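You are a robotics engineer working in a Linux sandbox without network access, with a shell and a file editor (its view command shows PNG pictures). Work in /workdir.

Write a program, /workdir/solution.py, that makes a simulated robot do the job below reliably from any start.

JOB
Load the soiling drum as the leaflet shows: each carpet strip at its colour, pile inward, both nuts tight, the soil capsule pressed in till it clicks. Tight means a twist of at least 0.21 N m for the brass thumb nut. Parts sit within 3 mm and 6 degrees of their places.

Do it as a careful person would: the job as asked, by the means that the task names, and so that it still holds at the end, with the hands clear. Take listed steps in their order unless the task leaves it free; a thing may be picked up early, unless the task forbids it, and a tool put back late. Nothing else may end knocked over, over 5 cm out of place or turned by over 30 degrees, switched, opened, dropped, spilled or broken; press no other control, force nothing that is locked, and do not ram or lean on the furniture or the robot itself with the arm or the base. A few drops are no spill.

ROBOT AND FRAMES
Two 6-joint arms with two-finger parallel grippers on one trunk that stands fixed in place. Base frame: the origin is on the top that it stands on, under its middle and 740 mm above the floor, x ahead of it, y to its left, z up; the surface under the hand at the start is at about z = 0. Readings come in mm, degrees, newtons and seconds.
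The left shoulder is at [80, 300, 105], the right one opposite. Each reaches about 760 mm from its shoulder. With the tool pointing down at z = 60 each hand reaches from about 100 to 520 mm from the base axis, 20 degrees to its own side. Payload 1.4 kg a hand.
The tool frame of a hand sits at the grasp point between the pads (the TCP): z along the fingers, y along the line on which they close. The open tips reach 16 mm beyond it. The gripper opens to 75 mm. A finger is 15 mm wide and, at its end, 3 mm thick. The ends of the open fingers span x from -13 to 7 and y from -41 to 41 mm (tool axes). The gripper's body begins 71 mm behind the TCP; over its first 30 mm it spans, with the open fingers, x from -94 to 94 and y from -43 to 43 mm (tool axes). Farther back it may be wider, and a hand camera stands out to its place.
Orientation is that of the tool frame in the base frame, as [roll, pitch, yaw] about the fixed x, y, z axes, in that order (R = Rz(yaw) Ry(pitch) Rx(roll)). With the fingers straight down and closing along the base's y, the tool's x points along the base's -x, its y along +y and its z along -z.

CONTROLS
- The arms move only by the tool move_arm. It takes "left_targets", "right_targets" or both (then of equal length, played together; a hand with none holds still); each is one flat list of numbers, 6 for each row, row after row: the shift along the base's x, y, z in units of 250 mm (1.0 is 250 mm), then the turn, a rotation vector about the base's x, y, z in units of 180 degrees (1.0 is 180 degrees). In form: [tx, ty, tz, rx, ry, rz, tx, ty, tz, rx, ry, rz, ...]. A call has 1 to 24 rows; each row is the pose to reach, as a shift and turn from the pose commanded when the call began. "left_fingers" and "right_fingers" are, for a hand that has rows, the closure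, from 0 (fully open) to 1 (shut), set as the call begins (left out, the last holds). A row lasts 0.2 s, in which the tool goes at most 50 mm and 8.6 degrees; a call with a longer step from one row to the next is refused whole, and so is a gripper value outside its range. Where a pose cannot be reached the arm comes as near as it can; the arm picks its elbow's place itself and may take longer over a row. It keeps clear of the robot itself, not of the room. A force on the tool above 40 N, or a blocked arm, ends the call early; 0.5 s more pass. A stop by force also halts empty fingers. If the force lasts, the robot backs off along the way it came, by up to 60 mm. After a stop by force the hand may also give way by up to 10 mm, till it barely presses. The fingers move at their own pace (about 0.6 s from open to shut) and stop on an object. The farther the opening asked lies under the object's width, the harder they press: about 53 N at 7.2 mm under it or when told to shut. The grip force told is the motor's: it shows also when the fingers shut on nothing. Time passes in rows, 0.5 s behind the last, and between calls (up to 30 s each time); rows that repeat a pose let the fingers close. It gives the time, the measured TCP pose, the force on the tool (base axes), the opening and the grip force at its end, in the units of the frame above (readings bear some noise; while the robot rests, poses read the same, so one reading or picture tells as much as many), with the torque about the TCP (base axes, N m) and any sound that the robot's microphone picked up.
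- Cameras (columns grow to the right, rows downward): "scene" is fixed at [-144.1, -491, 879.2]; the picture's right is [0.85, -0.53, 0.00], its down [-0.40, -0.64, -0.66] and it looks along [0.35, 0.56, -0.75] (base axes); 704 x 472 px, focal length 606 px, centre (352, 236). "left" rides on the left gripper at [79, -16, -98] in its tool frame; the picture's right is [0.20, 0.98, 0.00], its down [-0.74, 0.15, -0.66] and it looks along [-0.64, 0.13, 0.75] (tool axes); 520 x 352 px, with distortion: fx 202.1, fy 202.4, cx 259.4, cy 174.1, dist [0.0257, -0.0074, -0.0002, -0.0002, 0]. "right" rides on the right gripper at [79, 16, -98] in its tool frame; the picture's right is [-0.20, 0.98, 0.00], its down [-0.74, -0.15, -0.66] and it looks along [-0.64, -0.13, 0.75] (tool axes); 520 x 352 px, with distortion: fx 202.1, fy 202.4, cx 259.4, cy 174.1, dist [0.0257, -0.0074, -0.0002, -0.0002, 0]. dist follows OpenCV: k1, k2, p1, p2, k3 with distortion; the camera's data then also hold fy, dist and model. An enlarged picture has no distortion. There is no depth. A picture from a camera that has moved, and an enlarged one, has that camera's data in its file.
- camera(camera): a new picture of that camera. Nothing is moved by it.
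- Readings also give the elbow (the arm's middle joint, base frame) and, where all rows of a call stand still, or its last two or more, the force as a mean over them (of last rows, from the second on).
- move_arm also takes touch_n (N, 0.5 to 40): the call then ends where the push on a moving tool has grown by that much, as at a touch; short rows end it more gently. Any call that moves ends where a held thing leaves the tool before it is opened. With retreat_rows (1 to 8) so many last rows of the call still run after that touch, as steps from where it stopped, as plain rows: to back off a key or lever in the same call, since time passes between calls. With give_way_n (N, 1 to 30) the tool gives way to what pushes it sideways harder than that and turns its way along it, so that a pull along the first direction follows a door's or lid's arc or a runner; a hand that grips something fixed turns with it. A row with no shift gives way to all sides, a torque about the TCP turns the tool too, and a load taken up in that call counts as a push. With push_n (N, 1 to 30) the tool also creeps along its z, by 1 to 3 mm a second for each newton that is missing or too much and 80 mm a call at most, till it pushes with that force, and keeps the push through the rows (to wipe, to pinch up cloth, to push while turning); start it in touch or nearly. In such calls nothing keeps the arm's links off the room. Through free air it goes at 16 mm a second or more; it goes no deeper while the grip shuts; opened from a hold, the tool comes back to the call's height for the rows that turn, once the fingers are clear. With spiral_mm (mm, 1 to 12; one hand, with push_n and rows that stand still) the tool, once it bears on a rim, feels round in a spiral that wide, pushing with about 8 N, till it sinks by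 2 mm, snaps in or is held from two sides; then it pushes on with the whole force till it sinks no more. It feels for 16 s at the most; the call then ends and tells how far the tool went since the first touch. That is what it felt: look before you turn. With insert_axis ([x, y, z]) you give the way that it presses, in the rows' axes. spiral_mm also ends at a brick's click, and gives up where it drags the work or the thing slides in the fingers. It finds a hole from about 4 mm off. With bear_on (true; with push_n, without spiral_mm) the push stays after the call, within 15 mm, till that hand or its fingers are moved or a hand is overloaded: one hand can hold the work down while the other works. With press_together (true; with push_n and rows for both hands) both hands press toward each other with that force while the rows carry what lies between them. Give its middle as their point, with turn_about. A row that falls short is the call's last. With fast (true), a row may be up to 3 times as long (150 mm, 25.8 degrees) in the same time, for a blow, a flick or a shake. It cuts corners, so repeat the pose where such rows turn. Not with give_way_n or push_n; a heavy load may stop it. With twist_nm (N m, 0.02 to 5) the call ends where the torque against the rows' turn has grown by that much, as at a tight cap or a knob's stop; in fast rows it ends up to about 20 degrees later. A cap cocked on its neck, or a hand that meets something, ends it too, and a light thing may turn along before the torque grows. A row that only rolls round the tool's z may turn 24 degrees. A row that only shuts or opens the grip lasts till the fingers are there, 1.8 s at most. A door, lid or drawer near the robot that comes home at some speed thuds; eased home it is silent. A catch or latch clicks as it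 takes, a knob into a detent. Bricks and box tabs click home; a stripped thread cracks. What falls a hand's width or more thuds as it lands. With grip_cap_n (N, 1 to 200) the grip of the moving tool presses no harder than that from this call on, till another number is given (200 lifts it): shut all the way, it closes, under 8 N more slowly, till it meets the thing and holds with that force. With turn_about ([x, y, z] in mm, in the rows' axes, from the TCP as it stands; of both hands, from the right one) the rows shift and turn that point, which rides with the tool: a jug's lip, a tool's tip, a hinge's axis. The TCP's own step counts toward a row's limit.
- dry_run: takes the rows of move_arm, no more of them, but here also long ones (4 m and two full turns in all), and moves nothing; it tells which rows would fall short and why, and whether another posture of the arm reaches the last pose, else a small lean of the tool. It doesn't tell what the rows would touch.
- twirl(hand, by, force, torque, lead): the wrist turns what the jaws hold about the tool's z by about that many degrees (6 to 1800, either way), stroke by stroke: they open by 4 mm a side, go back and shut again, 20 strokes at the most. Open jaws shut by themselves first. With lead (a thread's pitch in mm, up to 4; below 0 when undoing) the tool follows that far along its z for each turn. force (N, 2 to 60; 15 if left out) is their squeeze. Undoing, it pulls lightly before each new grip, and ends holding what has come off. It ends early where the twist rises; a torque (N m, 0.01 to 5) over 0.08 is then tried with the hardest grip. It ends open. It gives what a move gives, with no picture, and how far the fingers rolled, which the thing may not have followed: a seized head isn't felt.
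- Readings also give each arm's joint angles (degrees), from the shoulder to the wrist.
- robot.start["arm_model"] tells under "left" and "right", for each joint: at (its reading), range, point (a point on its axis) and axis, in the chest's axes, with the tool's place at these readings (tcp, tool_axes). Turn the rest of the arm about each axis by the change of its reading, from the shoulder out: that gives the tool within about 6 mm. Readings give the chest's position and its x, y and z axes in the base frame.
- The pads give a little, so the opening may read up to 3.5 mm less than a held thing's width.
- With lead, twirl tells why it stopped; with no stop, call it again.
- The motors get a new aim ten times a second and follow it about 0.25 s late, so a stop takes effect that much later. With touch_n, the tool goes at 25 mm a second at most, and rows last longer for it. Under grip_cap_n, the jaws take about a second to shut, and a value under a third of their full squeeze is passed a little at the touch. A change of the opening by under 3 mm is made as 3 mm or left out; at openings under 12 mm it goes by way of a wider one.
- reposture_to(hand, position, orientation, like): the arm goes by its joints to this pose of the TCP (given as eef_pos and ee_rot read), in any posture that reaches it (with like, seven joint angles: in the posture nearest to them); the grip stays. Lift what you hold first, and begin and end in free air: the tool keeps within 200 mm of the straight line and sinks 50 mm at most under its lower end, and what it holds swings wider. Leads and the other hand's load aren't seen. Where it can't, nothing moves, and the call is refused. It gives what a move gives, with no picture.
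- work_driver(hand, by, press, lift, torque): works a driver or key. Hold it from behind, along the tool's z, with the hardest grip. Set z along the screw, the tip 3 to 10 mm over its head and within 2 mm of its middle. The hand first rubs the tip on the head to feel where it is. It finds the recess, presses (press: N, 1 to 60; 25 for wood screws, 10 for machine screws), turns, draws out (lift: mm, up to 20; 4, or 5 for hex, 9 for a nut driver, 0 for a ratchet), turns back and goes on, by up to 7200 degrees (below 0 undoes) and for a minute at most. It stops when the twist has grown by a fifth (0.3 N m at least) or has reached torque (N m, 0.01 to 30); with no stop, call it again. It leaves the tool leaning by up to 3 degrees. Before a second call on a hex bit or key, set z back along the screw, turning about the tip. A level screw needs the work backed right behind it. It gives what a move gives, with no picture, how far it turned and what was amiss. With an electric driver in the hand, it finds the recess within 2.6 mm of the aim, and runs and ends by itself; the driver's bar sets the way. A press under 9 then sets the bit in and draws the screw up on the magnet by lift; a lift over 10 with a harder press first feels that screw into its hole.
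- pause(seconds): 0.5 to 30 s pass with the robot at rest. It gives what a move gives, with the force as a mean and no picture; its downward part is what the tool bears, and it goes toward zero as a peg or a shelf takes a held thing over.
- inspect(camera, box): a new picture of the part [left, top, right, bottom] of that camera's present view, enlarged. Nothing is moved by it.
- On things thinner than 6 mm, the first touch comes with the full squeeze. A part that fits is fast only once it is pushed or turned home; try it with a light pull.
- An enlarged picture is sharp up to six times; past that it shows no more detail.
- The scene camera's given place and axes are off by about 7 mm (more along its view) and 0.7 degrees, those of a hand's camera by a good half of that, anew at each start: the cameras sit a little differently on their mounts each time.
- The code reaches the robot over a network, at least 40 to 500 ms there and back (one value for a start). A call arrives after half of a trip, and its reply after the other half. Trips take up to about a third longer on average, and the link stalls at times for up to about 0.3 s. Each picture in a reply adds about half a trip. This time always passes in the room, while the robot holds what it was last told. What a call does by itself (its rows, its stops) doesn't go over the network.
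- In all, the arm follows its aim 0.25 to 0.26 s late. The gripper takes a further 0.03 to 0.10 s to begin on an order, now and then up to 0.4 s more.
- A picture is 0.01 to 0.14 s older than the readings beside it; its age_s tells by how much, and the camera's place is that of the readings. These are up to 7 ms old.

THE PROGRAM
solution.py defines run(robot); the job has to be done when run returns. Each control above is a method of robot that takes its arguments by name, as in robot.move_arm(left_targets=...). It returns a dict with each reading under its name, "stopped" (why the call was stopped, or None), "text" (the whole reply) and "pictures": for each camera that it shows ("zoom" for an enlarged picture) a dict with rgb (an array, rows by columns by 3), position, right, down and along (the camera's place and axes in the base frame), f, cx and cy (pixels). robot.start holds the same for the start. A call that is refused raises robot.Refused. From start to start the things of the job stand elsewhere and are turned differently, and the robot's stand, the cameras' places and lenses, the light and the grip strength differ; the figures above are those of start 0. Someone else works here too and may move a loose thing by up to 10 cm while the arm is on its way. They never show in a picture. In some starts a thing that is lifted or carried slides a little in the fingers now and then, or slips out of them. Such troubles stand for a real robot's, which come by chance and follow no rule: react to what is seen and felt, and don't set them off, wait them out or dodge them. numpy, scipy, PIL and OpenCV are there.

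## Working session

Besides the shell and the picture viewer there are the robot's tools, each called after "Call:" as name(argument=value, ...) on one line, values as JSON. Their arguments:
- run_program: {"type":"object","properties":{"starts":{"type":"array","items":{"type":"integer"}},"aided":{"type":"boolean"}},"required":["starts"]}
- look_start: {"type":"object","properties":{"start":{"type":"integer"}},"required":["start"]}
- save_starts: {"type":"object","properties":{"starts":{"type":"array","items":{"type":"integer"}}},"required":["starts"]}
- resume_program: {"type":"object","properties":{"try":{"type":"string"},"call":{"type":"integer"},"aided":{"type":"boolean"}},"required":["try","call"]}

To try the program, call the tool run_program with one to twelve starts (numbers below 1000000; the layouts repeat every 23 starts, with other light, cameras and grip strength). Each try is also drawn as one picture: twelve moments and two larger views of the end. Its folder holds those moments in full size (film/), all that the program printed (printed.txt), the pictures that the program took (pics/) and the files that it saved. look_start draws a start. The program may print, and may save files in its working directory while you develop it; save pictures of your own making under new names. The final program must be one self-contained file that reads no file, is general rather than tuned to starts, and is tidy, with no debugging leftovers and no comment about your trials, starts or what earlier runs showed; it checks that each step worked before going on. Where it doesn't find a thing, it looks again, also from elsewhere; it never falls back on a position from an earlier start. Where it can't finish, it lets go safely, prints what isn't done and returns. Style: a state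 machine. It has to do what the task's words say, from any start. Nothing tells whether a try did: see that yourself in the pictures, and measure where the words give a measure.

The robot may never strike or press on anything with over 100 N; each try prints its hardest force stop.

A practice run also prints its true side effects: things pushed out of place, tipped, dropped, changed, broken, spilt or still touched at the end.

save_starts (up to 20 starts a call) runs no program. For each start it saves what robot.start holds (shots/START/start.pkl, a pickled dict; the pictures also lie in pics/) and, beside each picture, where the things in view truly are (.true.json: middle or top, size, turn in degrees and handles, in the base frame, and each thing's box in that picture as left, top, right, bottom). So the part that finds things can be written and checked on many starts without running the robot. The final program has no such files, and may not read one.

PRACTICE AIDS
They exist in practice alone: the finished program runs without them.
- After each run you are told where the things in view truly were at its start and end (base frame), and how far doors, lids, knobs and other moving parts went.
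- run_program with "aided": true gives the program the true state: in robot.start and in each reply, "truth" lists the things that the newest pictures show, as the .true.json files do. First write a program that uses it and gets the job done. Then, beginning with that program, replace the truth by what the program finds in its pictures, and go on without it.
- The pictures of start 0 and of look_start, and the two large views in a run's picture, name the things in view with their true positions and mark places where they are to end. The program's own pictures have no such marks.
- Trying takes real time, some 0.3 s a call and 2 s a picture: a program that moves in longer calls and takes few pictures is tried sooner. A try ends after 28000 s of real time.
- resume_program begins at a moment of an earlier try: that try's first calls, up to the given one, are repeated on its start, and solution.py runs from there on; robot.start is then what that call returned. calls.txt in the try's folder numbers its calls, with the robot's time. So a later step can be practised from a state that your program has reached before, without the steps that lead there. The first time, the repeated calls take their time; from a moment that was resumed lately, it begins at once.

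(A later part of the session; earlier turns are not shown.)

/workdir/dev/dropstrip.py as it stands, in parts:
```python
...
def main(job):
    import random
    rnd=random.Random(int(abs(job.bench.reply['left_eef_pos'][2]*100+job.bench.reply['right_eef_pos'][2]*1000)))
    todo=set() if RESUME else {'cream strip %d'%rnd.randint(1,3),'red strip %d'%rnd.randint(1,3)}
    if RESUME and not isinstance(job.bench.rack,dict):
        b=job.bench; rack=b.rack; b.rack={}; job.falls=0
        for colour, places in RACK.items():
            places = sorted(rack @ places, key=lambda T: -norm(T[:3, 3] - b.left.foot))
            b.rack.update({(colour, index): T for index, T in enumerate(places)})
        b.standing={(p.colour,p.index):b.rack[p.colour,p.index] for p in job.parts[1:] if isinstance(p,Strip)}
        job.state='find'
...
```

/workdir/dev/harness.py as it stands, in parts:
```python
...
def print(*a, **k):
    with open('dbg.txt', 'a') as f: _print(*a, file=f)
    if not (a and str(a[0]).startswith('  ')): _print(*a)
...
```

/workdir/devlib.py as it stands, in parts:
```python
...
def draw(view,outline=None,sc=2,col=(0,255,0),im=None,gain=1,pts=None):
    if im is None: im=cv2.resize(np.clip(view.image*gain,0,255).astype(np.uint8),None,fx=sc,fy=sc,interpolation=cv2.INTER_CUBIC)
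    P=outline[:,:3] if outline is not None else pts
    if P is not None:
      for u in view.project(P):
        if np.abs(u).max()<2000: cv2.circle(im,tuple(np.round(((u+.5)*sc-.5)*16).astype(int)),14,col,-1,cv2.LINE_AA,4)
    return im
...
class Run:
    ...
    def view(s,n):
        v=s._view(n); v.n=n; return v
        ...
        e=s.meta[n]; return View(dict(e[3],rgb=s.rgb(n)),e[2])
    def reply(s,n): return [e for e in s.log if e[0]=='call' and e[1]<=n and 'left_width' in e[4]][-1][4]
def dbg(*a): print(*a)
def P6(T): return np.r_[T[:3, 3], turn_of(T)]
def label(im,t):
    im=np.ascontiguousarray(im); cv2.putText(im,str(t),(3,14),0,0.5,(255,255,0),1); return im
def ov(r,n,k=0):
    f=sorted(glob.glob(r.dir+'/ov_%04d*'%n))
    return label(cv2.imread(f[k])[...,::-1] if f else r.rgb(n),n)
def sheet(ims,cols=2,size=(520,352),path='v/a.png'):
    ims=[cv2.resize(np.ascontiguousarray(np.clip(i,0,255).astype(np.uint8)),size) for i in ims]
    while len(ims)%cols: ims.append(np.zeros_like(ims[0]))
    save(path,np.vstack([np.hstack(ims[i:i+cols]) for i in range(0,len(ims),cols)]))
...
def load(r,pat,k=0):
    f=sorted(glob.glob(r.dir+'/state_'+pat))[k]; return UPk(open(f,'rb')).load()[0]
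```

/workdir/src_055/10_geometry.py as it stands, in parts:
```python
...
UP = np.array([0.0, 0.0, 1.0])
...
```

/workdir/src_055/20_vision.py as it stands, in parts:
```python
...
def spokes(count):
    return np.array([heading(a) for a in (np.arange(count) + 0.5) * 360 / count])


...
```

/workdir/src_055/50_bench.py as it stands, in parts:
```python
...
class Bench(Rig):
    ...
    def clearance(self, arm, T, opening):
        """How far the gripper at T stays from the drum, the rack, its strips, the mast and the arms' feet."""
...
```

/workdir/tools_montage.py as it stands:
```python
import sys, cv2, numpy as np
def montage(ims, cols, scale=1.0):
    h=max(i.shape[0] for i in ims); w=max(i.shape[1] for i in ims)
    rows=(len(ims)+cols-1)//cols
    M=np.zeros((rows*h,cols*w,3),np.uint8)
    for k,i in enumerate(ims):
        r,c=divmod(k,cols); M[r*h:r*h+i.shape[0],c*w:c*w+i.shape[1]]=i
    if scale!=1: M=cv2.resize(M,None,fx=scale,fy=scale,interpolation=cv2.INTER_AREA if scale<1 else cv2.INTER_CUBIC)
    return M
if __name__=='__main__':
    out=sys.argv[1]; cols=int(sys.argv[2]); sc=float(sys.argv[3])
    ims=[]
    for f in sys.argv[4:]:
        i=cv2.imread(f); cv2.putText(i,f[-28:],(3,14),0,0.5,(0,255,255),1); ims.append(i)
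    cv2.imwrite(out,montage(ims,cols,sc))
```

```bash
cd /workdir; cat src/40_arm.py
```

```text
# ---------------------------------------------------------------- arms

JOINTS = [0, 1, 3, 4, 5, 6]
FULL_OPENING = 75.0
FINGERTIP = 16.0
SAFE_Z = 160.0


def rodrigues(axis, angles):
    """Rotations about one axis, one for each angle."""
    K = np.cross(np.eye(3), axis)
    a = np.radians(angles)[:, None, None]
    return np.eye(3) + np.sin(a) * K + (1 - np.cos(a)) * (K @ K)


class Chain:
    """An arm's kinematics as the robot tells them."""

    def __init__(self, model, chest):
        self.home = np.array(model["at"])[JOINTS]
        self.limits = np.array(model["range"])[JOINTS]
        self.points = np.array(model["point"])[JOINTS] + chest
        self.axes = unit(np.array(model["axis"])[JOINTS])
        self.tool = pose(np.array(model["tcp"]) + chest, turn_of(np.array(model["tool_axes"]).T))

    def forward(self, q):
        """Tool poses and Jacobians for rows of joint angles."""
        T = np.tile(np.eye(4), (len(q), 1, 1))
        axes, points = [], []
        for i, (axis, point) in enumerate(zip(self.axes, self.points)):
            axes.append(T[:, :3, :3] @ axis)
            points.append(T[:, :3, :3] @ point + T[:, :3, 3])
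            link = np.tile(np.eye(4), (len(q), 1, 1))
            link[:, :3, :3] = rodrigues(axis, q[:, i] - self.home[i])
            link[:, :3, 3] = point - link[:, :3, :3] @ point
            T = T @ link
        T = T @ self.tool
        axes, points = np.stack(axes, 2), np.stack(points, 2)
        return T, np.concatenate([np.radians(np.cross(axes, T[:, :3, 3:] - points, axis=1)), axes], 1)

    def solve(self, target, q, forward=None):
        """Joint angles for a pose, searched from q, or None."""
        for _ in range(30):
            T, J = (a[0] for a in (forward or self.forward)(q[None]))
            error = gap(T, target)
            if np.abs(error).max() < 0.01:
                return q
            step = np.linalg.solve(J.T @ J + 1e-3 * np.eye(6), J.T @ error)
            q = q + step * min(1, 25 / np.abs(step).max())
        return None


class Arm:
    """One arm. Its poses are true ones: the readings corrected by what its camera has seen."""

    # Spread of the error terms: joint offsets, stand, tool offset, camera turn, sag and play.
    SPREAD = np.r_[[2.0] * 6, [15.0] * 3, [1.2] * 3, [1.2] * 3, [0.5] * 3, [0.3] * 4, [0.15] * 6]

    def __init__(self, rig, side):
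        self.rig, self.side = rig, side
        start = rig.reply
        self.chain = Chain(start["arm_model"][side], np.array(start["chest position"]))
        self.root = self.chain.points[0] * (1, 1, 0)
        self.terms = np.zeros(len(self.SPREAD))
        self.sightings = []
        self.fix = np.eye(4)
        self.play = np.zeros(6)
        self.load_width = 0.0
        self.q = self.chain.home
        self.update()
        self.optics = start["pictures"][side]
        self.mount = inv(self.reading) @ View(self.optics).T

    # ---- readings and the error model

    def update(self):
        reply = self.rig.reply
        turn = Rotation.from_euler("xyz", reply[self.side + "_ee_rot"], degrees=True)
        self.reading = pose(reply[self.side + "_eef_pos"], turn.as_rotvec(degrees=True))
        q = np.array(reply[self.side + "_joint angles"])[JOINTS]
        refined = self.chain.solve(self.reading, q)
        q = q if refined is None else refined
        self.play = np.clip(self.play + (q - self.q) / 0.15, -1, 1)
        self.q = q
        self.width = reply[self.side + "_width"]
        self.force = np.array(reply[self.side + "_wrist_force"])

    def model(self, q, play=0.0, terms=None):
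        """True tool poses, and Jacobians, for rows of joint readings."""
        terms = self.terms if terms is None else terms
        J = self.chain.forward(q)[1]
        sag = J[:, 2] * np.r_[0, terms[18:22], 0]
        T = self.chain.forward(q + terms[:6] + sag + terms[22:] * play)[0]
        stand = pose(self.root + terms[6:9], terms[9:12]) @ pose(-self.root)
        return stand @ T @ pose(terms[12:15]), J

    def lens(self, terms=None):
        """The camera's pose in the tool frame."""
        turn = (self.terms if terms is None else terms)[15:18]
        return pose((6, 0, 5), turn) @ pose((-6, 0, -5)) @ self.mount

    @property
    def foot(self):
        return self.root + self.terms[6:9] * (1, 1, 0)

    @property
    def tool(self):
        return self.fix @ self.model(self.q[None], self.play)[0][0]

    @property
    def camera(self):
        return self.tool @ self.lens()

    def sighted(self, camera, learn):
        """Take the camera's true pose, as found from the drum, for this posture."""
        if learn and all(np.abs(self.q - q).max() > 3 for q, _, _ in self.sightings):
            self.sightings.append((self.q, self.play, camera))
            self.calibrate()
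        self.fix = camera @ inv(self.model(self.q[None], self.play)[0][0] @ self.lens())

    def calibrate(self):
        q, play, cameras = (np.array(a) for a in zip(*self.sightings))
        focus = inv(self.mount) @ at(z=50)

        def misfit(terms):
            off = inv(cameras @ focus) @ self.model(q, play, terms)[0] @ self.lens(terms) @ focus
            turn = Rotation.from_matrix(off[:, :3, :3]).as_rotvec(degrees=True)
            error = np.c_[off[:, :3, 3] / 0.4, turn / 0.2]
            return np.r_[(error / (1 + (error / 4) ** 2) ** 0.25).ravel(), terms / self.SPREAD]

        self.terms = least_squares(misfit, self.terms, x_scale=self.SPREAD, max_nfev=8).x

    # ---- planning

    def joints_for(self, target, margin=2.5, near=None):
        """The joint readings at which the tool truly has this pose, or None."""
        if near is None:
            near = self.chain.home.copy()
            azimuth = bearing(target[:3, 3] - self.foot)
            near[0] += azimuth * self.chain.axes[0, 2]
            near[5] += wrap(bearing(-target[:3, 0]) - azimuth) * np.sign(self.chain.axes[5, 2])
        q = self.chain.solve(inv(self.fix) @ target, near, self.model)
        low, high = self.chain.limits.T
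        return q if q is not None and (q > low + margin).all() and (q < high - margin).all() else None

    def reaches(self, *targets, margin=2.5):
        return all(self.joints_for(T, margin) is not None for T in targets)

    def azimuth(self, point):
        return bearing(np.asarray(point) - self.foot)

    def leaned(self, point, yaw, lean):
        """The pose at point with the fingers down, turned by yaw, leaning away from the shoulder."""
        return pose(point, -lean * heading(self.azimuth(point) + 90)) @ rz(yaw) @ FINGERS_DOWN

    def station(self, inward, radius, z, lean):
        """A pose at this radius from the foot, swung toward the other arm by inward."""
        yaw = -inward * np.sign(self.foot[1])
        return self.leaned(self.foot + radius * heading(yaw) + UP * z, yaw, lean)

    def eased(self, T, pivot=None, margin=3.0):
        """T with as little extra lean, about the pivot, as the wrist needs."""
        pivot = T[:3, 3] if pivot is None else pivot
        for lean in [*range(8), *range(8, 61, 3)]:
            leaning = pose(pivot, -lean * heading(self.azimuth(pivot) + 90)) @ pose(-pivot) @ T
            if self.reaches(leaning, margin=margin):
                return leaning
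        raise OutOfReach("a place is out of the %s arm's reach" % self.side)

    def raised(self, T, z):
        return self.eased(at(z=z - T[2, 3]) @ T)

    def drawn_in(self, radius):
        """The tool's pose, brought in to this distance from the foot."""
        out = (self.tool[:3, 3] - self.foot) * (1, 1, 0)
        return self.eased(pose(unit(out) * min(0, radius - norm(out))) @ self.tool)

    def comes_down_to(self, T):
        """Whether the tool can come straight down to this pose, keeping its lean for the last part."""
        if not self.reaches(T, at(z=18) @ T, margin=3):
            return False
        try:
            return all(tilt_of(self.raised(T, z)) < 60 for z in (T[2, 3] + 55, SAFE_Z + 10))
        except OutOfReach:
            return False

    def keeps_clear(self, T):
        """Whether the robot lets this arm come near its own body as far as this pose needs, and a little more."""
        goals = [self.joints_for(P, 0.0) for P in (self.raised(T, SAFE_Z), at(z=20) @ T, T)]
        if any(q is None for q in goals):
            return False
        path = list(self.chain.forward(np.vstack([np.linspace(self.q, goals[0], 5), goals[1:]]))[0])
        path += [at(x, y, -5) @ path[-1] for x, y in grid((-4, 4), (-4, 4))]
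        text = self.rig.ask("dry_run", **self.targets([gap(self.reading, P) for P in path[1:]]))["text"]
        short = re.search(r"short: row ([\d, ]+)", text)
        return short is None or max(map(int, re.findall(r"\d+", short[1]))) < 5

    # ---- moving

    def targets(self, rows):
        return {self.side + "_targets": (np.asarray(rows, float) / ([250.0] * 3 + [180.0] * 3)).ravel().tolist()}

    def send(self, rows, **options):
        """Play rows of shifts and turns, counted from the present command."""
        reply = self.rig.call("move_arm", **self.targets(rows), **options)
        if self.load_width and (self.width < self.load_width or "left the tool" in (reply["stopped"] or "")):
            self.load_width = 0.0
            raise Trouble("it slipped out of the hand")
        return reply

    def push(self, step):
        """Move the command on by this step, wherever the hand is held up. True if nothing stopped the arm."""
        shares = np.linspace(0, 1, int(norm(step) / 20) + 3)[1:]
        return not self.send([np.r_[step * share, 0, 0, 0] for share in [*shares, 1]])["stopped"]

    def follow(self, joints, **options):
        """Pass through these joint readings. True if nothing stopped the arm."""
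        path = self.chain.forward(np.array(joints))[0]
        origin = self.chain.forward(self.q[None])[0][0]
        for first in range(0, len(path), 23):
            part = path[first:first + 23]
            if self.send([gap(origin, T) for T in [*part, part[-1]]], **options)["stopped"]:
                return False
            origin = part[-1]
        return True

    def travel(self, *targets, stride=38.0):
        """Swing by the joints through these poses."""
        joints, q = [], self.q
        for target in targets:
            goal = self.joints_for(target, 0.0)
            if goal is None:
                raise OutOfReach("a pose is out of the %s arm's reach" % self.side)
            fine = np.linspace(q, goal, 41)
            path = self.chain.forward(fine)[0]
            steps = np.array([gap(a, b) for a, b in zip(path, path[1:])])
            pace = np.maximum(norm(steps[:, :3], axis=1) / stride, norm(steps[:, 3:], axis=1) / 7.5).max()
            joints += list(np.linspace(q, goal, int(pace * 40) + 2)[1:])
            q = goal
        far = norm(gap(self.tool, targets[-1])[:3]) > 100
        if not self.follow(joints) or norm(gap(self.tool, targets[-1])[:3]) > 30:
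            raise Trouble("the %s arm was stopped on its way" % self.side)
        if far:
            self.fix = np.eye(4)

    def glide(self, target, stride=15.0, **options):
        """Go to a pose in a straight line. True if nothing stopped the arm."""
        now = self.fix @ self.model(self.q[None])[0][0]
        step = gap(self.tool, target)
        count = int(max(norm(step[:3]) / stride, norm(step[3:]) / 5)) + 1
        joints = [self.q]
        for i in range(1, count + 1):
            joints.append(self.joints_for(nudged(now, step * i / count), -1.0, joints[-1]))
            if joints[-1] is None:
                raise OutOfReach("a line is out of the %s arm's reach" % self.side)
        return self.follow(joints[1:], **options)

    def settle(self, target, within=1.0, tries=4):
        """Glide to a pose and take out what friction leaves. Returns how far the command ran ahead of the hand."""
        start, asked = self.tool, np.zeros(6)
        for i in range(tries):
            error = gap(self.tool, target)
            if norm(error[:3]) < within and norm(error[3:]) < 0.6 * within:
                break
            step = error * (0.75 if i else 1.0)
            asked += step
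            if not self.glide(nudged(self.tool, step)):
                raise Trouble("the %s hand met something" % self.side)
        return asked - gap(start, self.tool)

    def lower(self, target, stride=5.0, touch=8.0):
        """Go down to a pose, ready to meet something. Returns how far the hand stays above it."""
        for attempt in range(4):
            before = self.tool[2, 3]
            # The joints' friction can pass for a touch, but then the hand gets further at the next attempt.
            if self.glide(target, stride, touch_n=touch) or (attempt and before - self.tool[2, 3] < 2):
                break
            if self.tool[2, 3] - target[2, 3] < 2:
                break
        return self.tool[2, 3] - target[2, 3]

    def lift(self, height):
        """Go straight up, leaning only as far as the wrist needs."""
        try:
            self.glide(self.eased(at(z=height) @ self.tool, margin=0.5), 20)
        except OutOfReach:
            self.push(UP * height)

    def rise(self, z=SAFE_Z):
        """Go straight up to at least this height."""
        for _ in range(3):
            if self.tool[2, 3] < z - 7:
                self.lift(z - self.tool[2, 3])

    def stir(self, radius, press):
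        """Bear down by press and circle ever wider, so that what is held finds its hole."""
        rows = [np.r_[radius * (0.35 + 0.65 * k / 21) * heading(48 * k) - UP * press, 0, 0, 0] for k in range(22)]
        self.send(rows + [(0, 0, -press, 0, 0, 0)] * 2)

    def shift(self, step, **options):
        return self.glide(nudged(self.tool, np.r_[step, 0, 0, 0]), **options)

    def roll(self, angle, stride=22.0, **options):
        """Turn about the tool's z, clockwise seen from behind. Returns how far the hand turned."""
        count, before = int(abs(angle) / stride) + 1, self.reading
        steps = [*range(1, count + 1), count]
        self.send([np.r_[0, 0, 0, before[:3, 2] * angle * i / count] for i in steps], **options)
        return wrap(bearing((inv(before) @ self.reading)[:3, 0]) - angle / 2) + angle / 2

    def grip(self, opening, force=200.0):
        self.load_width = 0.0
        closure = float(np.clip(1 - opening / FULL_OPENING, 0, 1))
        self.send(np.zeros((5, 6)), grip_cap_n=force, **{self.side + "_fingers": closure})
        return self.width

    # ---- looking

    def look(self, points=None, most=4.0):
        """A picture of the hand's camera, enlarged round these points if there are any."""
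        plain = View(self.optics, self.camera)
        if points is not None:
            pixels = np.clip(plain.project(points), 0, plain.size)
            low, high = pixels.min(0), pixels.max(0)
            zoom = min(most, (plain.size / (high - low + 1)).min())
            if zoom > 1.2:
                half = plain.size / zoom / 2
                middle = np.clip((low + high) / 2, half, plain.size - half)
                box = np.round(np.r_[middle - half, middle + half]).astype(int).tolist()
                return View(self.rig.ask("inspect", camera=self.side, box=box)["pictures"]["zoom"], plain.T)
        return View(self.rig.ask("camera", camera=self.side)["pictures"][self.side], plain.T)

    def find_fingers(self):
        """Measure where the camera sits from the outline of the fingertips. True if they were seen."""
        sights = []
        for opening in (20, FULL_OPENING):
            shape = finger_shape(self.grip(opening))
            view = self.look(apply(self.tool, grid((6,), (-60, 60), (-25, 20))))
            view.T = self.mount
            sights.append((view, shape))
        start = search(*sights[0], around(np.eye(4), 1.5, 9, 9, 9), 1.5)
        fit = Fit(sights, np.eye(4), (5, 5, 5, 0.5, 0.5, 0.5), (3, 2, 1, 0.5, 0.3), start)
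        dbg('fingers', self.side, P6(fit.T), fit.share)
        if fit.share > 0.7:
            self.mount = inv(fit.T) @ self.mount
        return fit.share > 0.7


class Rig:
    """The robot: its calls and its arms."""

    def __init__(self, robot):
        self.robot = robot
        self.reply = robot.start
        self.left, self.right = Arm(self, "left"), Arm(self, "right")

    def ask(self, name, **arguments):
        try:
            return getattr(self.robot, name)(**arguments)
        except self.robot.Refused as refusal:
            raise Trouble("%s was refused: %s" % (name, refusal))

    def call(self, name, **arguments):
        self.reply = self.ask(name, **arguments)
        self.left.update()
        self.right.update()
        return self.reply
```

```bash
cd /workdir; cat devlib.py | head -120; python3 - <<'E'
from devlib import *
r=Run('057_start198')
for n in range(570,581):
    rep=r.reply(n)
    print(n, np.round(rep['left_eef_pos'],1), np.round(rep['left_ee_rot'],1), np.round(rep['left_wrist_force'],1), rep['left_width'], np.round(rep['left_joint angles'],0), (rep.get('stopped') or '')[:150], rep.get('heard'))
E
```

```text
import glob, pickle, sys, os
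def source(parts=None):
    return '\n\n'.join(open(f).read() for f in sorted(glob.glob('/workdir/src/[0-9]*.py')))
exec(compile(source(),'core','exec'),globals())
np.set_printoptions(precision=2,suppress=True,linewidth=170)
from tools_montage import montage
def save(path,rgb): cv2.imwrite(path,np.ascontiguousarray(np.clip(rgb,0,255).astype(np.uint8)[...,::-1]))
def draw(view,outline=None,sc=2,col=(0,255,0),im=None,gain=1,pts=None):
    if im is None: im=cv2.resize(np.clip(view.image*gain,0,255).astype(np.uint8),None,fx=sc,fy=sc,interpolation=cv2.INTER_CUBIC)
    P=outline[:,:3] if outline is not None else pts
    if P is not None:
      for u in view.project(P):
        if np.abs(u).max()<2000: cv2.circle(im,tuple(np.round(((u+.5)*sc-.5)*16).astype(int)),14,col,-1,cv2.LINE_AA,4)
    return im
def show(view,shape,T,**k): return draw(view,placed(T,shape(apply(inv(T),view.eye))),**k)
class Run:
    def __init__(s,name):
        s.dir=glob.glob('/workdir/runs/'+name+'*')[0]; s.log=pickle.load(open(s.dir+'/log.pkl','rb'))
        s.meta={e[1]:e for e in s.log if e[0]=='view'}
        files=sorted(f for f in glob.glob(s.dir+'/pics/*.png') if not os.path.basename(f).startswith('000'))
        ns=[e[1] for e in s.log if e[0]=='call' and e[2] in('camera','inspect')]
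        s.files=dict(zip(ns[::-1],files[::-1]))
    def rgb(s,n): return cv2.imread(s.files[n])[...,::-1]
    def view(s,n):
        v=s._view(n); v.n=n; return v
    def _view(s,n):
        e=s.meta[n]; return View(dict(e[3],rgb=s.rgb(n)),e[2])
    def reply(s,n): return [e for e in s.log if e[0]=='call' and e[1]<=n and 'left_width' in e[4]][-1][4]
def dbg(*a): print(*a)
def P6(T): return np.r_[T[:3, 3], turn_of(T)]
def label(im,t):
    im=np.ascontiguousarray(im); cv2.putText(im,str(t),(3,14),0,0.5,(255,255,0),1); return im
def ov(r,n,k=0):
    f=sorted(glob.glob(r.dir+'/ov_%04d*'%n))
    return label(cv2.imread(f[k])[...,::-1] if f else r.rgb(n),n)
def sheet(ims,cols=2,size=(520,352),path='v/a.png'):
    ims=[cv2.resize(np.ascontiguousarray(np.clip(i,0,255).astype(np.uint8)),size) for i in ims]
    while len(ims)%cols: ims.append(np.zeros_like(ims[0]))
    save(path,np.vstack([np.hstack(ims[i:i+cols]) for i in range(0,len(ims),cols)]))
def moves(r,side,a=0,b=1e9):
    for e in r.log:
        if e[0]=='call' and a<=e[1]<=b and side+'_width' in e[4] and e[2] not in('camera','inspect'):
            print(e[1],e[2][:5],len(e[3].get(side+'_targets',[]))//6,e[4]['t'],e[4][side+'_eef_pos'],e[4][side+'_ee_rot'],e[4][side+'_wrist_force'],e[4][side+'_torque'],e[4][side+'_width'],(e[4]['stopped'] or '')[:40])
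def fitdims(vs,mk,p0,T,reach=(4,2,1,.6,.4),spread=(10,10,.1,.3,.3,30),each=True,prior=.05):
    """each view gets its own xy shift; dims are shared"""
    p=np.array(p0,float); n=len(p); Ts=[T]*len(vs) if not isinstance(T,list) else list(T)
    for r in reach:
        for it in range(2):
            D=[]
            for i,v in enumerate(vs):
                f=Fit([(v,mk(p))],Ts[i],spread,(r,),contrast=5); Ts[i]=f.T
                eye=apply(inv(f.T),v.eye)
                D.append((eye,)+v.edges(placed(f.T,mk(p)(eye)),max(1.5,r*v.scale(f.T[:3,3])),5)+(f.share,))
            def res(q):
                return np.concatenate([((v.project(apply(Ts[i]@at(*q[n+2*i:n+2*i+2]),mk(q[:n])(d[0])[d[2],:3]))-d[3][d[2]])*d[4][d[2]]).sum(1) for i,(v,d) in enumerate(zip(vs,D))]+[(q[:n]-p0)*prior])
            q=least_squares(res,np.r_[p,np.zeros(2*len(vs))],loss='cauchy',f_scale=1).x; p=q[:n]; Ts=[Ts[i]@at(*q[n+2*i:n+2*i+2]) for i in range(len(vs))]
    print(p,[round(d[5],2) for d in D]); [print('   ',P6(t)) for t in Ts]
    return [show(v,mk(p),t,sc=1) for v,t in zip(vs,Ts)]
def fits(r,n): return [e for e in r.log if e[0]=='fit' and n in e[2]]
class UPk(pickle.Unpickler):
    def persistent_load(s,i): return None if i=='robot' else globals()[i[2:]]
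def load(r,pat,k=0):
    f=sorted(glob.glob(r.dir+'/state_'+pat))[k]; return UPk(open(f,'rb')).load()[0]
570 [97.9 10.4 53. ] [-178.6   17.6    8. ] [ 0.3 -0.4  0. ] 46.1 [ 81.   8.   0. 112.  62.  72. -92.]  None
571 [97.9 10.4 53. ] [-178.6   17.6    8. ] [ 0.3 -0.4  0. ] 46.1 [ 81.   8.   0. 112.  62.  72. -92.]  None
572 [96.2  9.4 42.7] [-178.6   17.1    8.7] [ 0.3 -0.2  0.2] 46.1 [ 82.   8.   0. 113.  60.  73. -90.]  None
573 [94.8  9.8 28. ] [-178.7   16.9    8.6] [0.3 0.5 0.8] 46.1 [ 82.   9.   0. 116.  56.  73. -90.]  None
574 [95.2  9.7 25.9] [-178.6   16.9    8.7] [-0.1 -0.6  0.6] 46.1 [ 82.  10.   0. 116.  56.  73. -90.]  None
575 [95.2  9.7 25.8] [-178.6   16.9    8.7] [-0.4  0.2  0.2] 46.1 [ 82.  10.   0. 116.  56.  73. -90.]  None
576 [94.5 17.6 26.3] [-177.4   16.5    8.7] [-0.7  2.3  0.9] 25.6 [ 82.   9.   0. 117.  57.  73. -90.]  None
577 [98.1 19.5 29.9] [-176.9   14.8    8.6] [ -1.9   1.8 -10.2] 25.6 [ 82.   9.   0. 116.  58.  75. -90.]  None
578 [100.9   9.4 189.9] [175.8  16.6   7.1] [ 0.4 -0.1 -1.2] 0.0 [ 81.   3.   0.  86.  88.  73. -91.] stopped in row 9 (left hand): the held thing left the tool; the commanded pose is now the measured one None
579 [100.9   9.3 189.8] [175.8  16.6   7.1] [0.2 0.5 0.2] 0.0 [ 81.   3.   0.  86.  88.  73. -91.]  None
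580 [100.8   9.3 189.8] [175.8  16.6   7.1] [ 0.8  0.1 -0.2] 7.9 [ 81.   3.   0.  86.  88.  73. -91.]  None
```

```bash
cd /workdir; rm -f v/a.png; ls runs/057_start198/film | head -20; python3 - <<'E'
from devlib import *
r=Run('057_start198')
sheet([ov(r,546),ov(r,569),ov(r,571),ov(r,589),ov(r,594),ov(r,707)],3,(520,352))
E
```

```text
00_0s.png
01_50s.png
02_89s.png
03_142s.png
04_197s.png
05_310s.png
06_429s.png
07_628s.png
08_737s.png
09_909s.png
10_1068s.png
11_1279s.png
```

View /workdir/v/a.png

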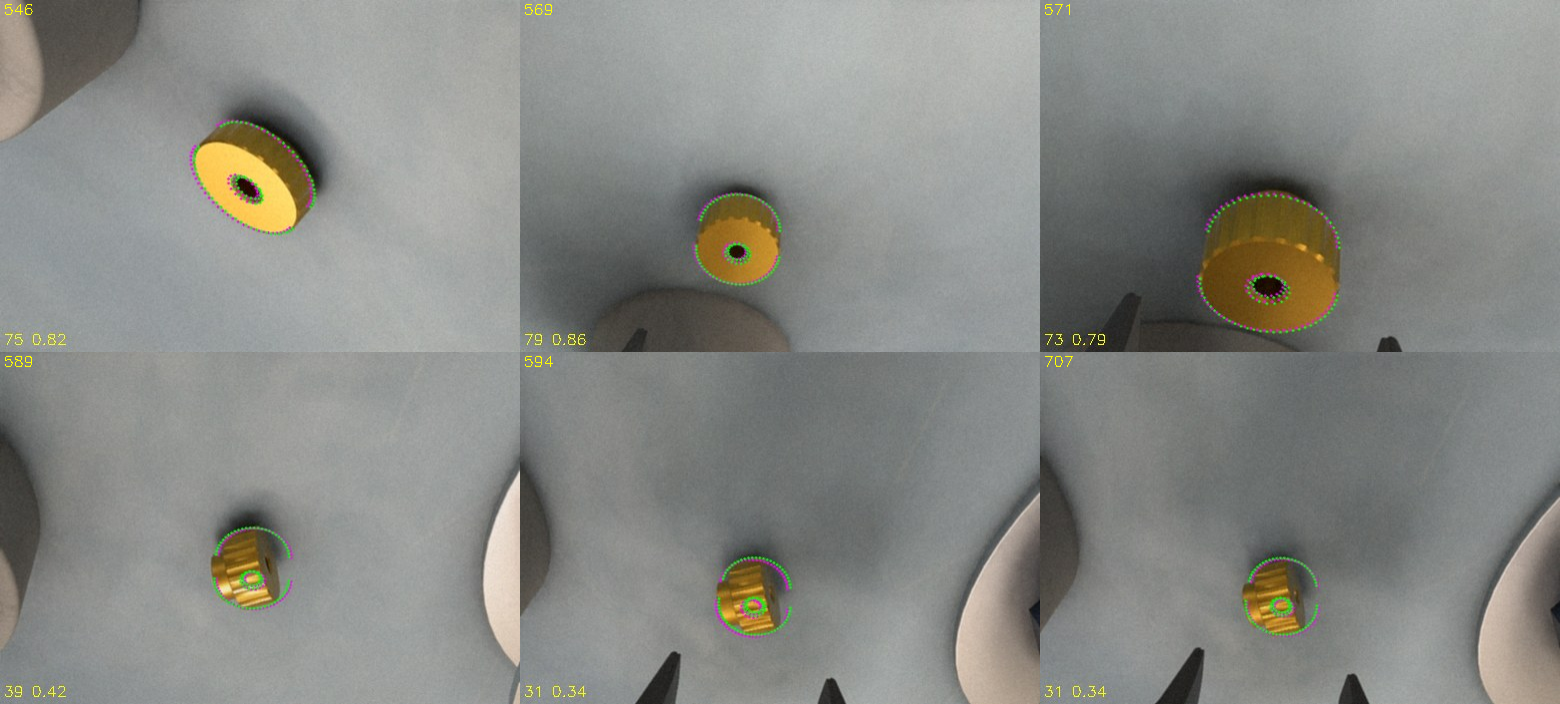

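View /workdir/runs/057_start198/film.png

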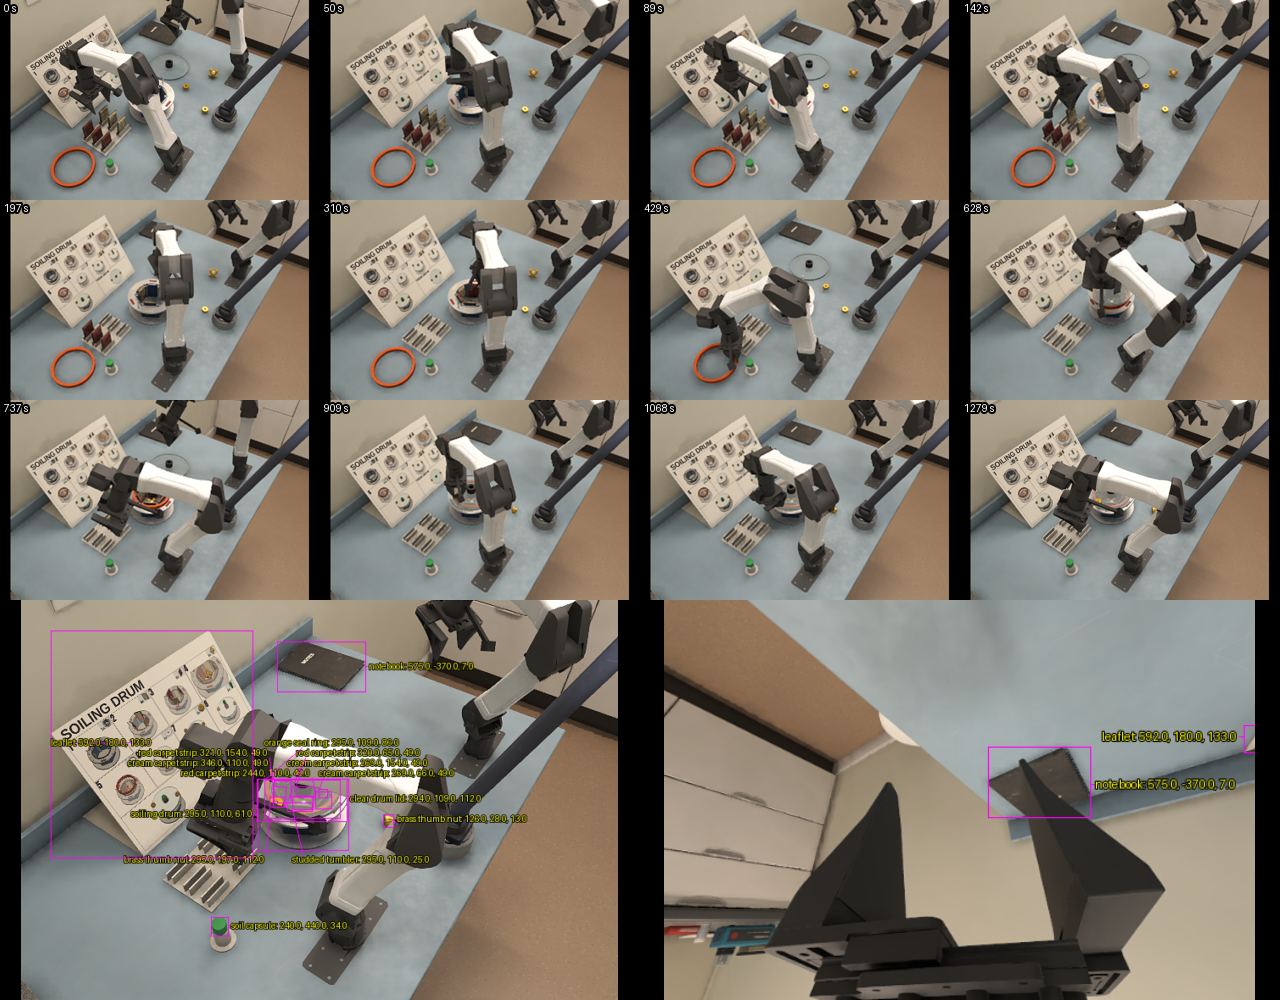

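```bash
cd /workdir; cat src/50_bench.py
```

```text
# ---------------------------------------------------------------- the bench

# Viewpoints: swing toward the other arm, radius, height, lean.
SCANS = [(45, 180, 190, 16), (5, 180, 190, 16), (80, 180, 190, 16), (-35, 180, 190, 16),
         (60, 140, 150, 5), (10, 140, 150, 5), (-35, 260, 200, 22), (20, 280, 200, 22), (60, 280, 200, 22),
         (0, 370, 190, 18)]
PARKED = (-20, 180, 200, 20)

# Postures over the drum that calibrate an arm: roll, distance short of the middle, height, lean.
POSTURES = {"left": [(0, 20, 190, 12), (-70, 0, 180, 10), (30, -50, 165, 8), (80, 0, 175, 8), (0, 80, 160, 10)],
            "right": [(0, 110, 180, 20), (-50, 40, 160, 22), (50, 40, 160, 22), (0, 30, 160, 24)]}


# Points of a finger in the tool frame: x, its thickness there, z.
GRIPPER = [(6, 4, 16), (-8, 4, 16), (6, 13, -24), (-36, 13, -26), (-62, 16, -39),
           (6, 20, -60), (-27, 20, -62), (-60, 20, -63), (-94, 20, -65)]


class Bench(Rig):
    """The robot with what it knows of the drum."""

    def __init__(self, robot):
        super().__init__(robot)
        self.drum = None
        self.rack = {}
        self.standing = {}
        self.landmarks = {"drum": (np.eye(4), drum_shape)}

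    def shape(self, eye):
        """The drum's outline with that of the parts that sit on it."""
        return np.vstack([placed(T, shape(apply(inv(T), eye))) for T, shape in self.landmarks.values()])

    def park(self, arm):
        arm.rise()
        target = arm.eased(arm.station(*PARKED))
        if norm(gap(arm.tool, target)[:3]) > 40:
            arm.travel(target)

    def other(self, arm):
        return self.right if arm is self.left else self.left

    def take_over(self, arm):
        """Get the other arm out of this one's way."""
        self.park(self.other(arm))

    def clearance(self, arm, T, opening):
        """How far the gripper at T stays from the drum, the rack, its strips, the mast and the arms' feet."""
        fingers = [(x, way * (opening / 2 + thick), z) for way in (-1, 1) for x, thick, z in GRIPPER]
        camera = arm.mount[:3, 3] + grid((-14, 14), (-14, 14), (-14, 14))
        points = apply(T, np.vstack([fingers, grid((-30, 0, 30), (-25, 0, 25), (-71,)), camera]))
        mast = np.mean([a.foot - a.root for a in (self.left, self.right)], 0)
        posts = [(self.drum[:3, 3], FLANGE_R + 2, 135), (mast, 55, 60), (mast, 30, 400),
                 (arm.foot, 60, 170), (self.other(arm).foot, 85, 400)]
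        posts += [(place[:3, 3], 25, RACK_Z) for place in self.standing.values()]
        if T[2, 3] < DIVIDER_Z + 10:
            posts += [(apply(place, (5, y, 0)), 18, DIVIDER_Z) for place in self.rack.values() for y in (-15, 15)]
        return min(np.maximum(norm(points[:, :2] - middle[:2], axis=1) - radius, points[:, 2] - top).min()
                   for middle, radius, top in posts)

    def scan(self, arm, toward=None):
        """Pictures from one viewpoint after another, beginning with those that face this point."""
        stations = [arm.eased(arm.station(*station)) for station in SCANS]
        if toward is not None:
            stations.sort(key=lambda T: norm(apply(T, (0, 0, 250))[:2] - toward[:2]))
        arm.rise()
        for station in stations:
            arm.travel(station)
            yield arm.look()

    def find_fingers(self, arm):
        for inward in (60, 20, 85):
            arm.travel(arm.station(inward, 170, 150, 5))
            if arm.find_fingers():
                return self.park(arm)
        raise Trouble("the %s fingers are not seen clearly" % arm.side)

    def spot_drum(self, arm, view):
        """Correct the arm's pose roughly by the drum's marks. True if they are in this view."""
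        T = find_drum(view)
        if T is None:
            return False
        dbg('found', arm.side, P6(T))
        if self.drum is None:
            self.drum = at(z=-T[2, 3]) @ upright(T)
        T = max((T @ rz(a) for a in (0, 120, 240)), key=lambda T: T[:3, 0] @ self.drum[:3, 0])
        arm.sighted(self.drum @ inv(T) @ view.T, False)
        return True

    def find_drum(self):
        if not any(self.spot_drum(self.left, view) for view in self.scan(self.left)):
            raise Trouble("the drum is not found")

    def fit_drum(self, view, wide):
        """The better of two fits: from where the drum should be, and from the best place round that."""
        poses = around(self.drum, 4, 40, 40, 20, span(4, 4)) if wide else around(self.drum, 3, 9, 9, 9)
        fits = [Fit([(view, self.shape)], self.drum, (20, 20, 20, 4, 4, 4), (6, 4, 3, 2, 1.5, 0.8, 0.5), start)
                for start in (self.drum, search(view, self.shape, poses, 4 if wide else 3))]
        return max(fits, key=lambda fit: fit.hits)

    def sight_drum(self, arm, learn=False):
        """Look at the drum and correct the arm's pose by it. Returns the view."""
        expected = [self.drum]
        for wide in (False, True):
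            view = arm.look(apply(self.drum, spokes(12) * (FLANGE_R + (40 if wide else 10)) + UP * FLANGE_Z))
            fit = self.fit_drum(view, wide)
            off = min(norm(gap(T @ at(z=FLANGE_Z), fit.T @ at(z=FLANGE_Z))) for T in expected)
            expected.append(fit.T)
            dbg('drum', arm.side, gap(self.drum, fit.T), fit.hits, round(fit.share, 2))
            if fit.hits > 70 and fit.share > (0.3 if off < 3.5 else 0.5):
                view.T = self.drum @ inv(fit.T) @ view.T
                arm.sighted(view.T, learn)
                return view
        raise Trouble("the drum is not seen clearly")

    def glance(self, arm, learn=False):
        """Correct the arm's pose by the drum if enough of that is in view."""
        with contextlib.suppress(Trouble):
            self.sight_drum(arm, learn)

    def overview(self):
        """Look down into the drum with the left hand. Returns the view."""
        arm, middle = self.left, self.drum[:3, 3]
        self.take_over(arm)
        arm.rise()
        yaw = arm.azimuth(middle)
        arm.travel(arm.eased(arm.leaned(middle + 25 * heading(yaw) + UP * SAFE_Z, yaw, 0)))
        return self.sight_drum(arm)

    def watch(self):
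        """Look at the drum with the left hand from aside, clear of the right hand's way. Returns the view."""
        arm, middle = self.left, self.drum[:3, 3]
        yaw = arm.azimuth(middle) - 25
        target = arm.eased(pinch(middle - 130 * heading(yaw) + UP * 240, yaw, 30, 0))
        if norm(gap(arm.tool, target)[:3]) > 15:
            arm.rise()
            arm.travel(target)
            arm.grip(FULL_OPENING)
        return self.sight_drum(arm)

    def calibrate(self, arm):
        middle = self.drum[:3, 3]
        azimuth = arm.azimuth(middle)
        views = []
        for roll, back, z, lean in POSTURES[arm.side]:
            arm.travel(arm.eased(arm.leaned(middle - back * heading(azimuth) + UP * z, azimuth + roll, lean)))
            if not views:
                self.spot_drum(arm, arm.look())
            views.append(self.sight_drum(arm, True))
        dbg(arm.terms)
        return views

    def find_studs(self, views):
        """The marks repeat after a third of a turn; the studs tell which way the drum stands."""
        fits = [Fit([(view, studs_shape) for view in views], self.drum @ rz(a), [0.3] * 6, (1.5, 1))
                for a in (0, 120, 240)]
        dbg('studs', [fit.hits for fit in fits])
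        self.drum = self.drum @ rz(120 * np.argmax([fit.hits for fit in fits]))

    def find_rack(self):
        """Note the strips' places by colour and number, the far ones first."""
        for view in self.scan(self.left):
            rack = find_rack(view)
            if rack is not None:
                for colour, places in RACK.items():
                    places = sorted(upright(rack) @ places, key=lambda T: -norm(T[:3, 3] - self.left.foot))
                    self.rack.update({(colour, index): T for index, T in enumerate(places)})
                self.standing = dict(self.rack)
                return
        raise Trouble("the strips are not found")
```

```bash
cd /workdir; python3 - <<'E'
from devlib import *
r=Run('057_start198')
for e in r.log:
    if e[0]=='call' and 565<=e[1]<=578 and e[2] in('move_arm','dry_run'):
        t=np.array(e[3].get('left_targets',[])).reshape(-1,6)*([250]*3+[180]*3)
        print(e[1],e[2],len(t),t[-1], {k:v for k,v in e[3].items() if 'targets' not in k})
        if e[1] in (565,576,577): print('   ',e[4].get('text','')[:900])
job=load(r,'0565_pick*')
b=job.bench; p=job.part
print(b.left.foot,b.right.foot,b.left.root, P6(b.drum))
T=p.lying@p.grasp
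print(P6(T), b.clearance(b.left,T,46), b.clearance(b.left,T,25))
print(np.mean([a.foot - a.root for a in (b.left, b.right)], 0))
E
```

```text
565 dry_run 10 [ -89.26 -156.34 -174.16  -26.62   -4.48  -65.2 ] {}
    left hand would fall short: row 5, 6, 7, 8, 9, 10 (row 5: the arm would meet the robot's body; short by 19.0 mm and 0.0 degrees; no clear posture reaches the last pose from here; it does with the tool turned by [4.0, 11.0, -10.0] degrees about the base axes)
566 move_arm 19 [ -88.5  -161.64  -27.19   -4.9    -3.16 -126.83] {}
567 move_arm 5 [0. 0. 0. 0. 0. 0.] {'grip_cap_n': 200.0, 'left_fingers': 0.3866666666666667}
568 move_arm 6 [  0.61  -1.38 -80.4    3.14   1.22  -0.13] {}
570 move_arm 3 [  0.53  -0.04 -30.72   0.36  -0.34   0.16] {}
572 move_arm 2 [-1.39 -0.84 -9.98 -0.05 -0.67  0.62] {}
573 move_arm 5 [ -0.68   0.03 -15.6   -0.1   -0.19  -0.13] {'touch_n': 8.0}
574 move_arm 2 [ 0.72 -0.37 -0.91 -0.03  0.02 -0.06] {}
575 move_arm 2 [ 0.37 -0.19  0.9  -0.1   0.   -0.07] {}
576 move_arm 5 [0. 0. 0. 0. 0. 0.] {'grip_cap_n': 200.0, 'left_fingers': 1.0}
    t: 854.9
left_eef_pos: [94.5, 17.6, 26.3]
left_ee_rot: [-177.4, 16.5, 8.7]
left_wrist_force: [-0.7, 2.3, 0.9]
left_mean force: [0.19, 1.93, 1.05]
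left_torque: [-0.18, 0.13, -0.15]
left_width: 25.6
left_gripper_force: 51.8
left_joint angles: [82.0, 8.9, 0.0, 116.6, 56.9, 73.4, -90.0]
left_elbow: [68.0, 239.8, 366.0]
right_eef_pos: [213.6, -351.7, 189.1]
right_ee_rot: [178.5, 12.1, 159.2]
right_wrist_force: [0.0, 0.2, -0.2]
right_mean force: [-0.07, 0.32, 0.08]
right_torque: [-0.01, 0.02, -0.04]
right_width: 49.0
right_gripper_force: 0.0
right_joint angles: [-20.2, -22.9, 0.0, 107.0, 83.9, 88.6, 0.6]
right_elbow: [-18.1, -270.9, 348.0]
left joints allow a turn about the tool's z of: [20.0, 0.0]
chest position: [-0.0, -0.1, 105.1]
chest axes: [[1.0, 0.0, 0.0], [0.0, 1.0, 0.0], [0.0, 0.0, 1.0]]
577 move_arm 2 [ 0.41  0.13 17.93  0.    0.    0.  ] {}
    t: 855.9
left_eef_pos: [98.1, 19.5, 29.9]
left_ee_rot: [-176.9, 14.8, 8.6]
left_wrist_force: [-1.9, 1.8, -10.2]
left_torque: [0.12, -0.86, 0.03]
left_width: 25.6
left_gripper_force: 51.4
left_joint angles: [82.3, 8.8, 0.0, 115.9, 58.2, 75.2, -89.9]
left_elbow: [68.0, 239.8, 366.0]
right_eef_pos: [213.6, -351.7, 189.1]
right_ee_rot: [178.5, 12.1, 159.2]
right_wrist_force: [-0.6, 0.1, 0.4]
right_torque: [0.01, -0.05, 0.0]
right_width: 49.0
right_gripper_force: 0.0
right_joint angles: [-20.2, -22.9, 0.0, 107.0, 83.9, 88.6, 0.6]
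right_elbow: [-18.1, -270.9, 348.0]
left joints allow a turn about the tool's z of: [20.0, -220.0]
chest position: [-0.0, -0.1, 105.1]
chest axes: [[1.0, 0.0, 0.0], [0.0, 1.0, 0.0], [0.0, 0.0, 1.0]]
578 move_arm 9 [  3.43   0.69 149.19  -4.97  -0.68   0.12] {}
[ 49.96 303.57   0.  ] [  33.92 -290.12    0.  ] [ 60.  299.9   0. ] [291.87 119.5    0.     0.     0.     0.94]
[ 91.53   7.27  21.14 176.83  11.69 -24.85] 10.218582677314984 10.218582677314984
[-18.06   6.83   0.  ]
```

```bash
cd /workdir; rm -f v/a.png; python3 - <<'E'
from devlib import *
r=Run('057_start198')
ims=[]
ns=[n for n in r.meta if 540<=n<=600]
print(ns)
m=np.array([-18.06,6.83,0])
for n in [545,569,588,594]:
    v=r.view(n)
    pts=np.vstack([m+spokes(60)*R+UP*z for R,z in ((55,0),(55,30),(30,60),(30,100),(30,140))])
    ims.append(label(draw(v,pts=pts,gain=1.5),n))
sheet(ims,2,(780,528))
E
```

```text
[542, 545, 546, 569, 571, 584, 585, 588, 589, 594, 600]
```

View /workdir/v/a.png

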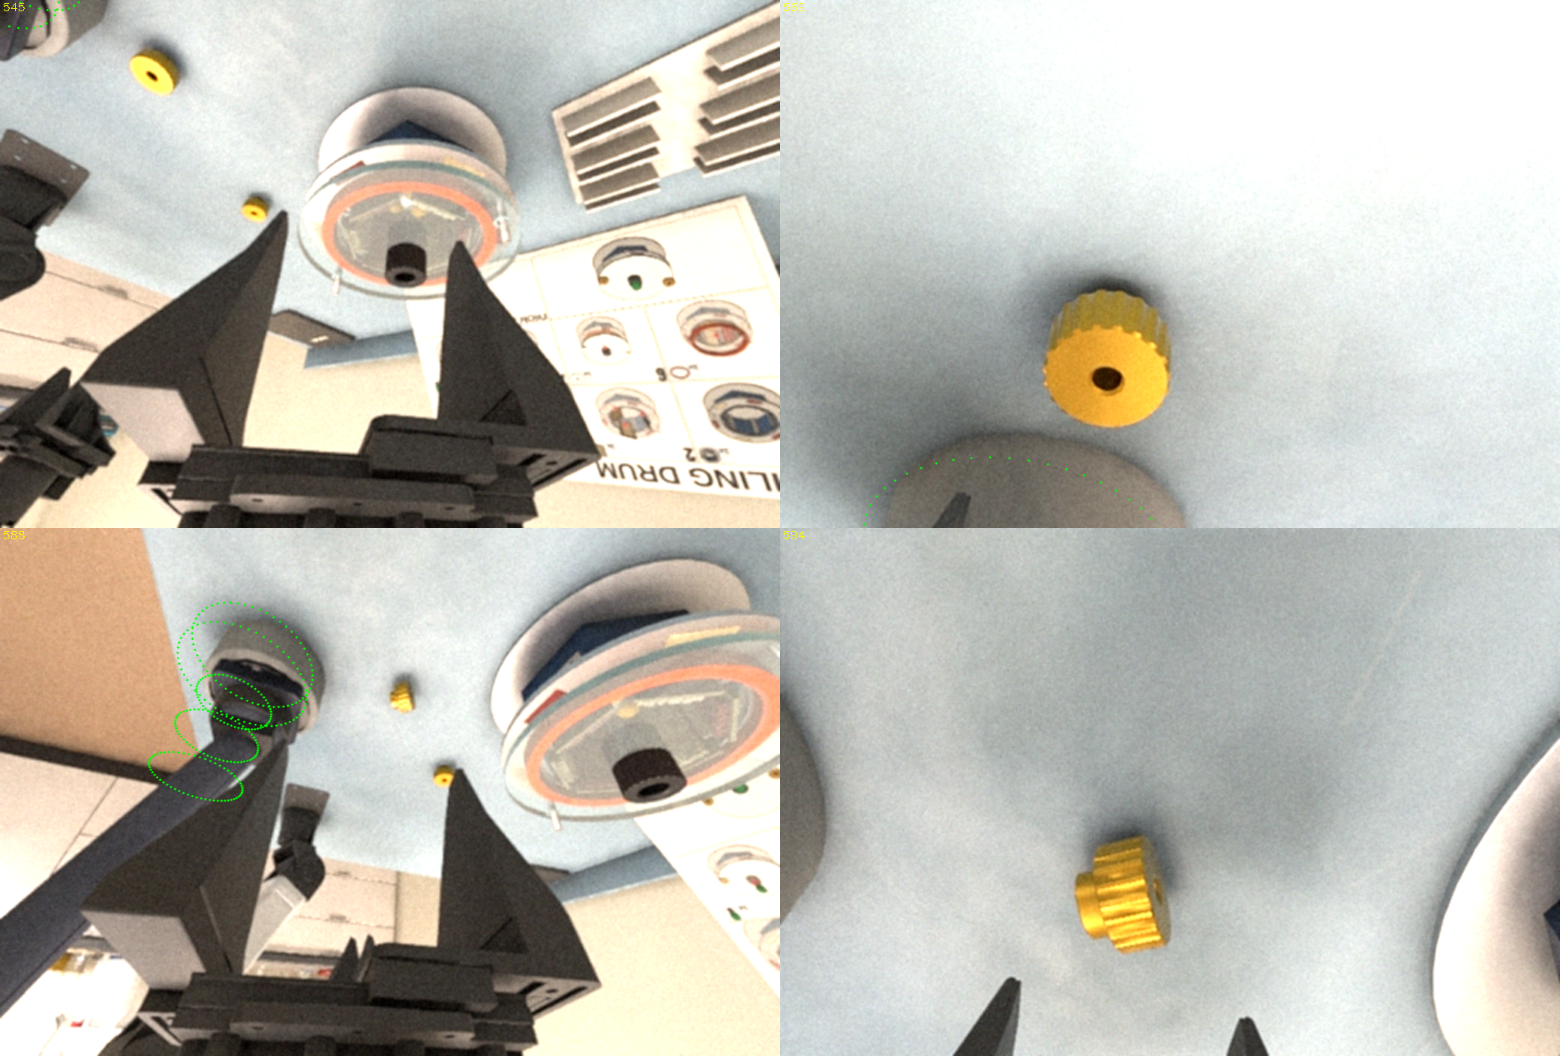

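```bash
cd /workdir; grep -H "slipped" runs/0[3-5]*/printed.txt | sed 's/runs\///; s/\/printed.txt//' | grep -v "^05[2-5]" | awk -F'[:,]' '{print $1, $2}' | awk '{k=$1; $1=""; a[k]=a[k]";"$0} END{for(k in a) print k, a[k]}' | sort; ls -d runs/0[3-5]*| wc -l
```

```text
048_start165 ; seal ring
048_start18 ; lid
048_start313 ; seal ring
051_start177 ; lid
051_start178 ; seal ring
056_start193 ; thumb nut 2
057_start198 ; seal ring; thumb nut 1
057_start200 ; red strip 3; seal ring
057_start206 ; seal ring
151
```

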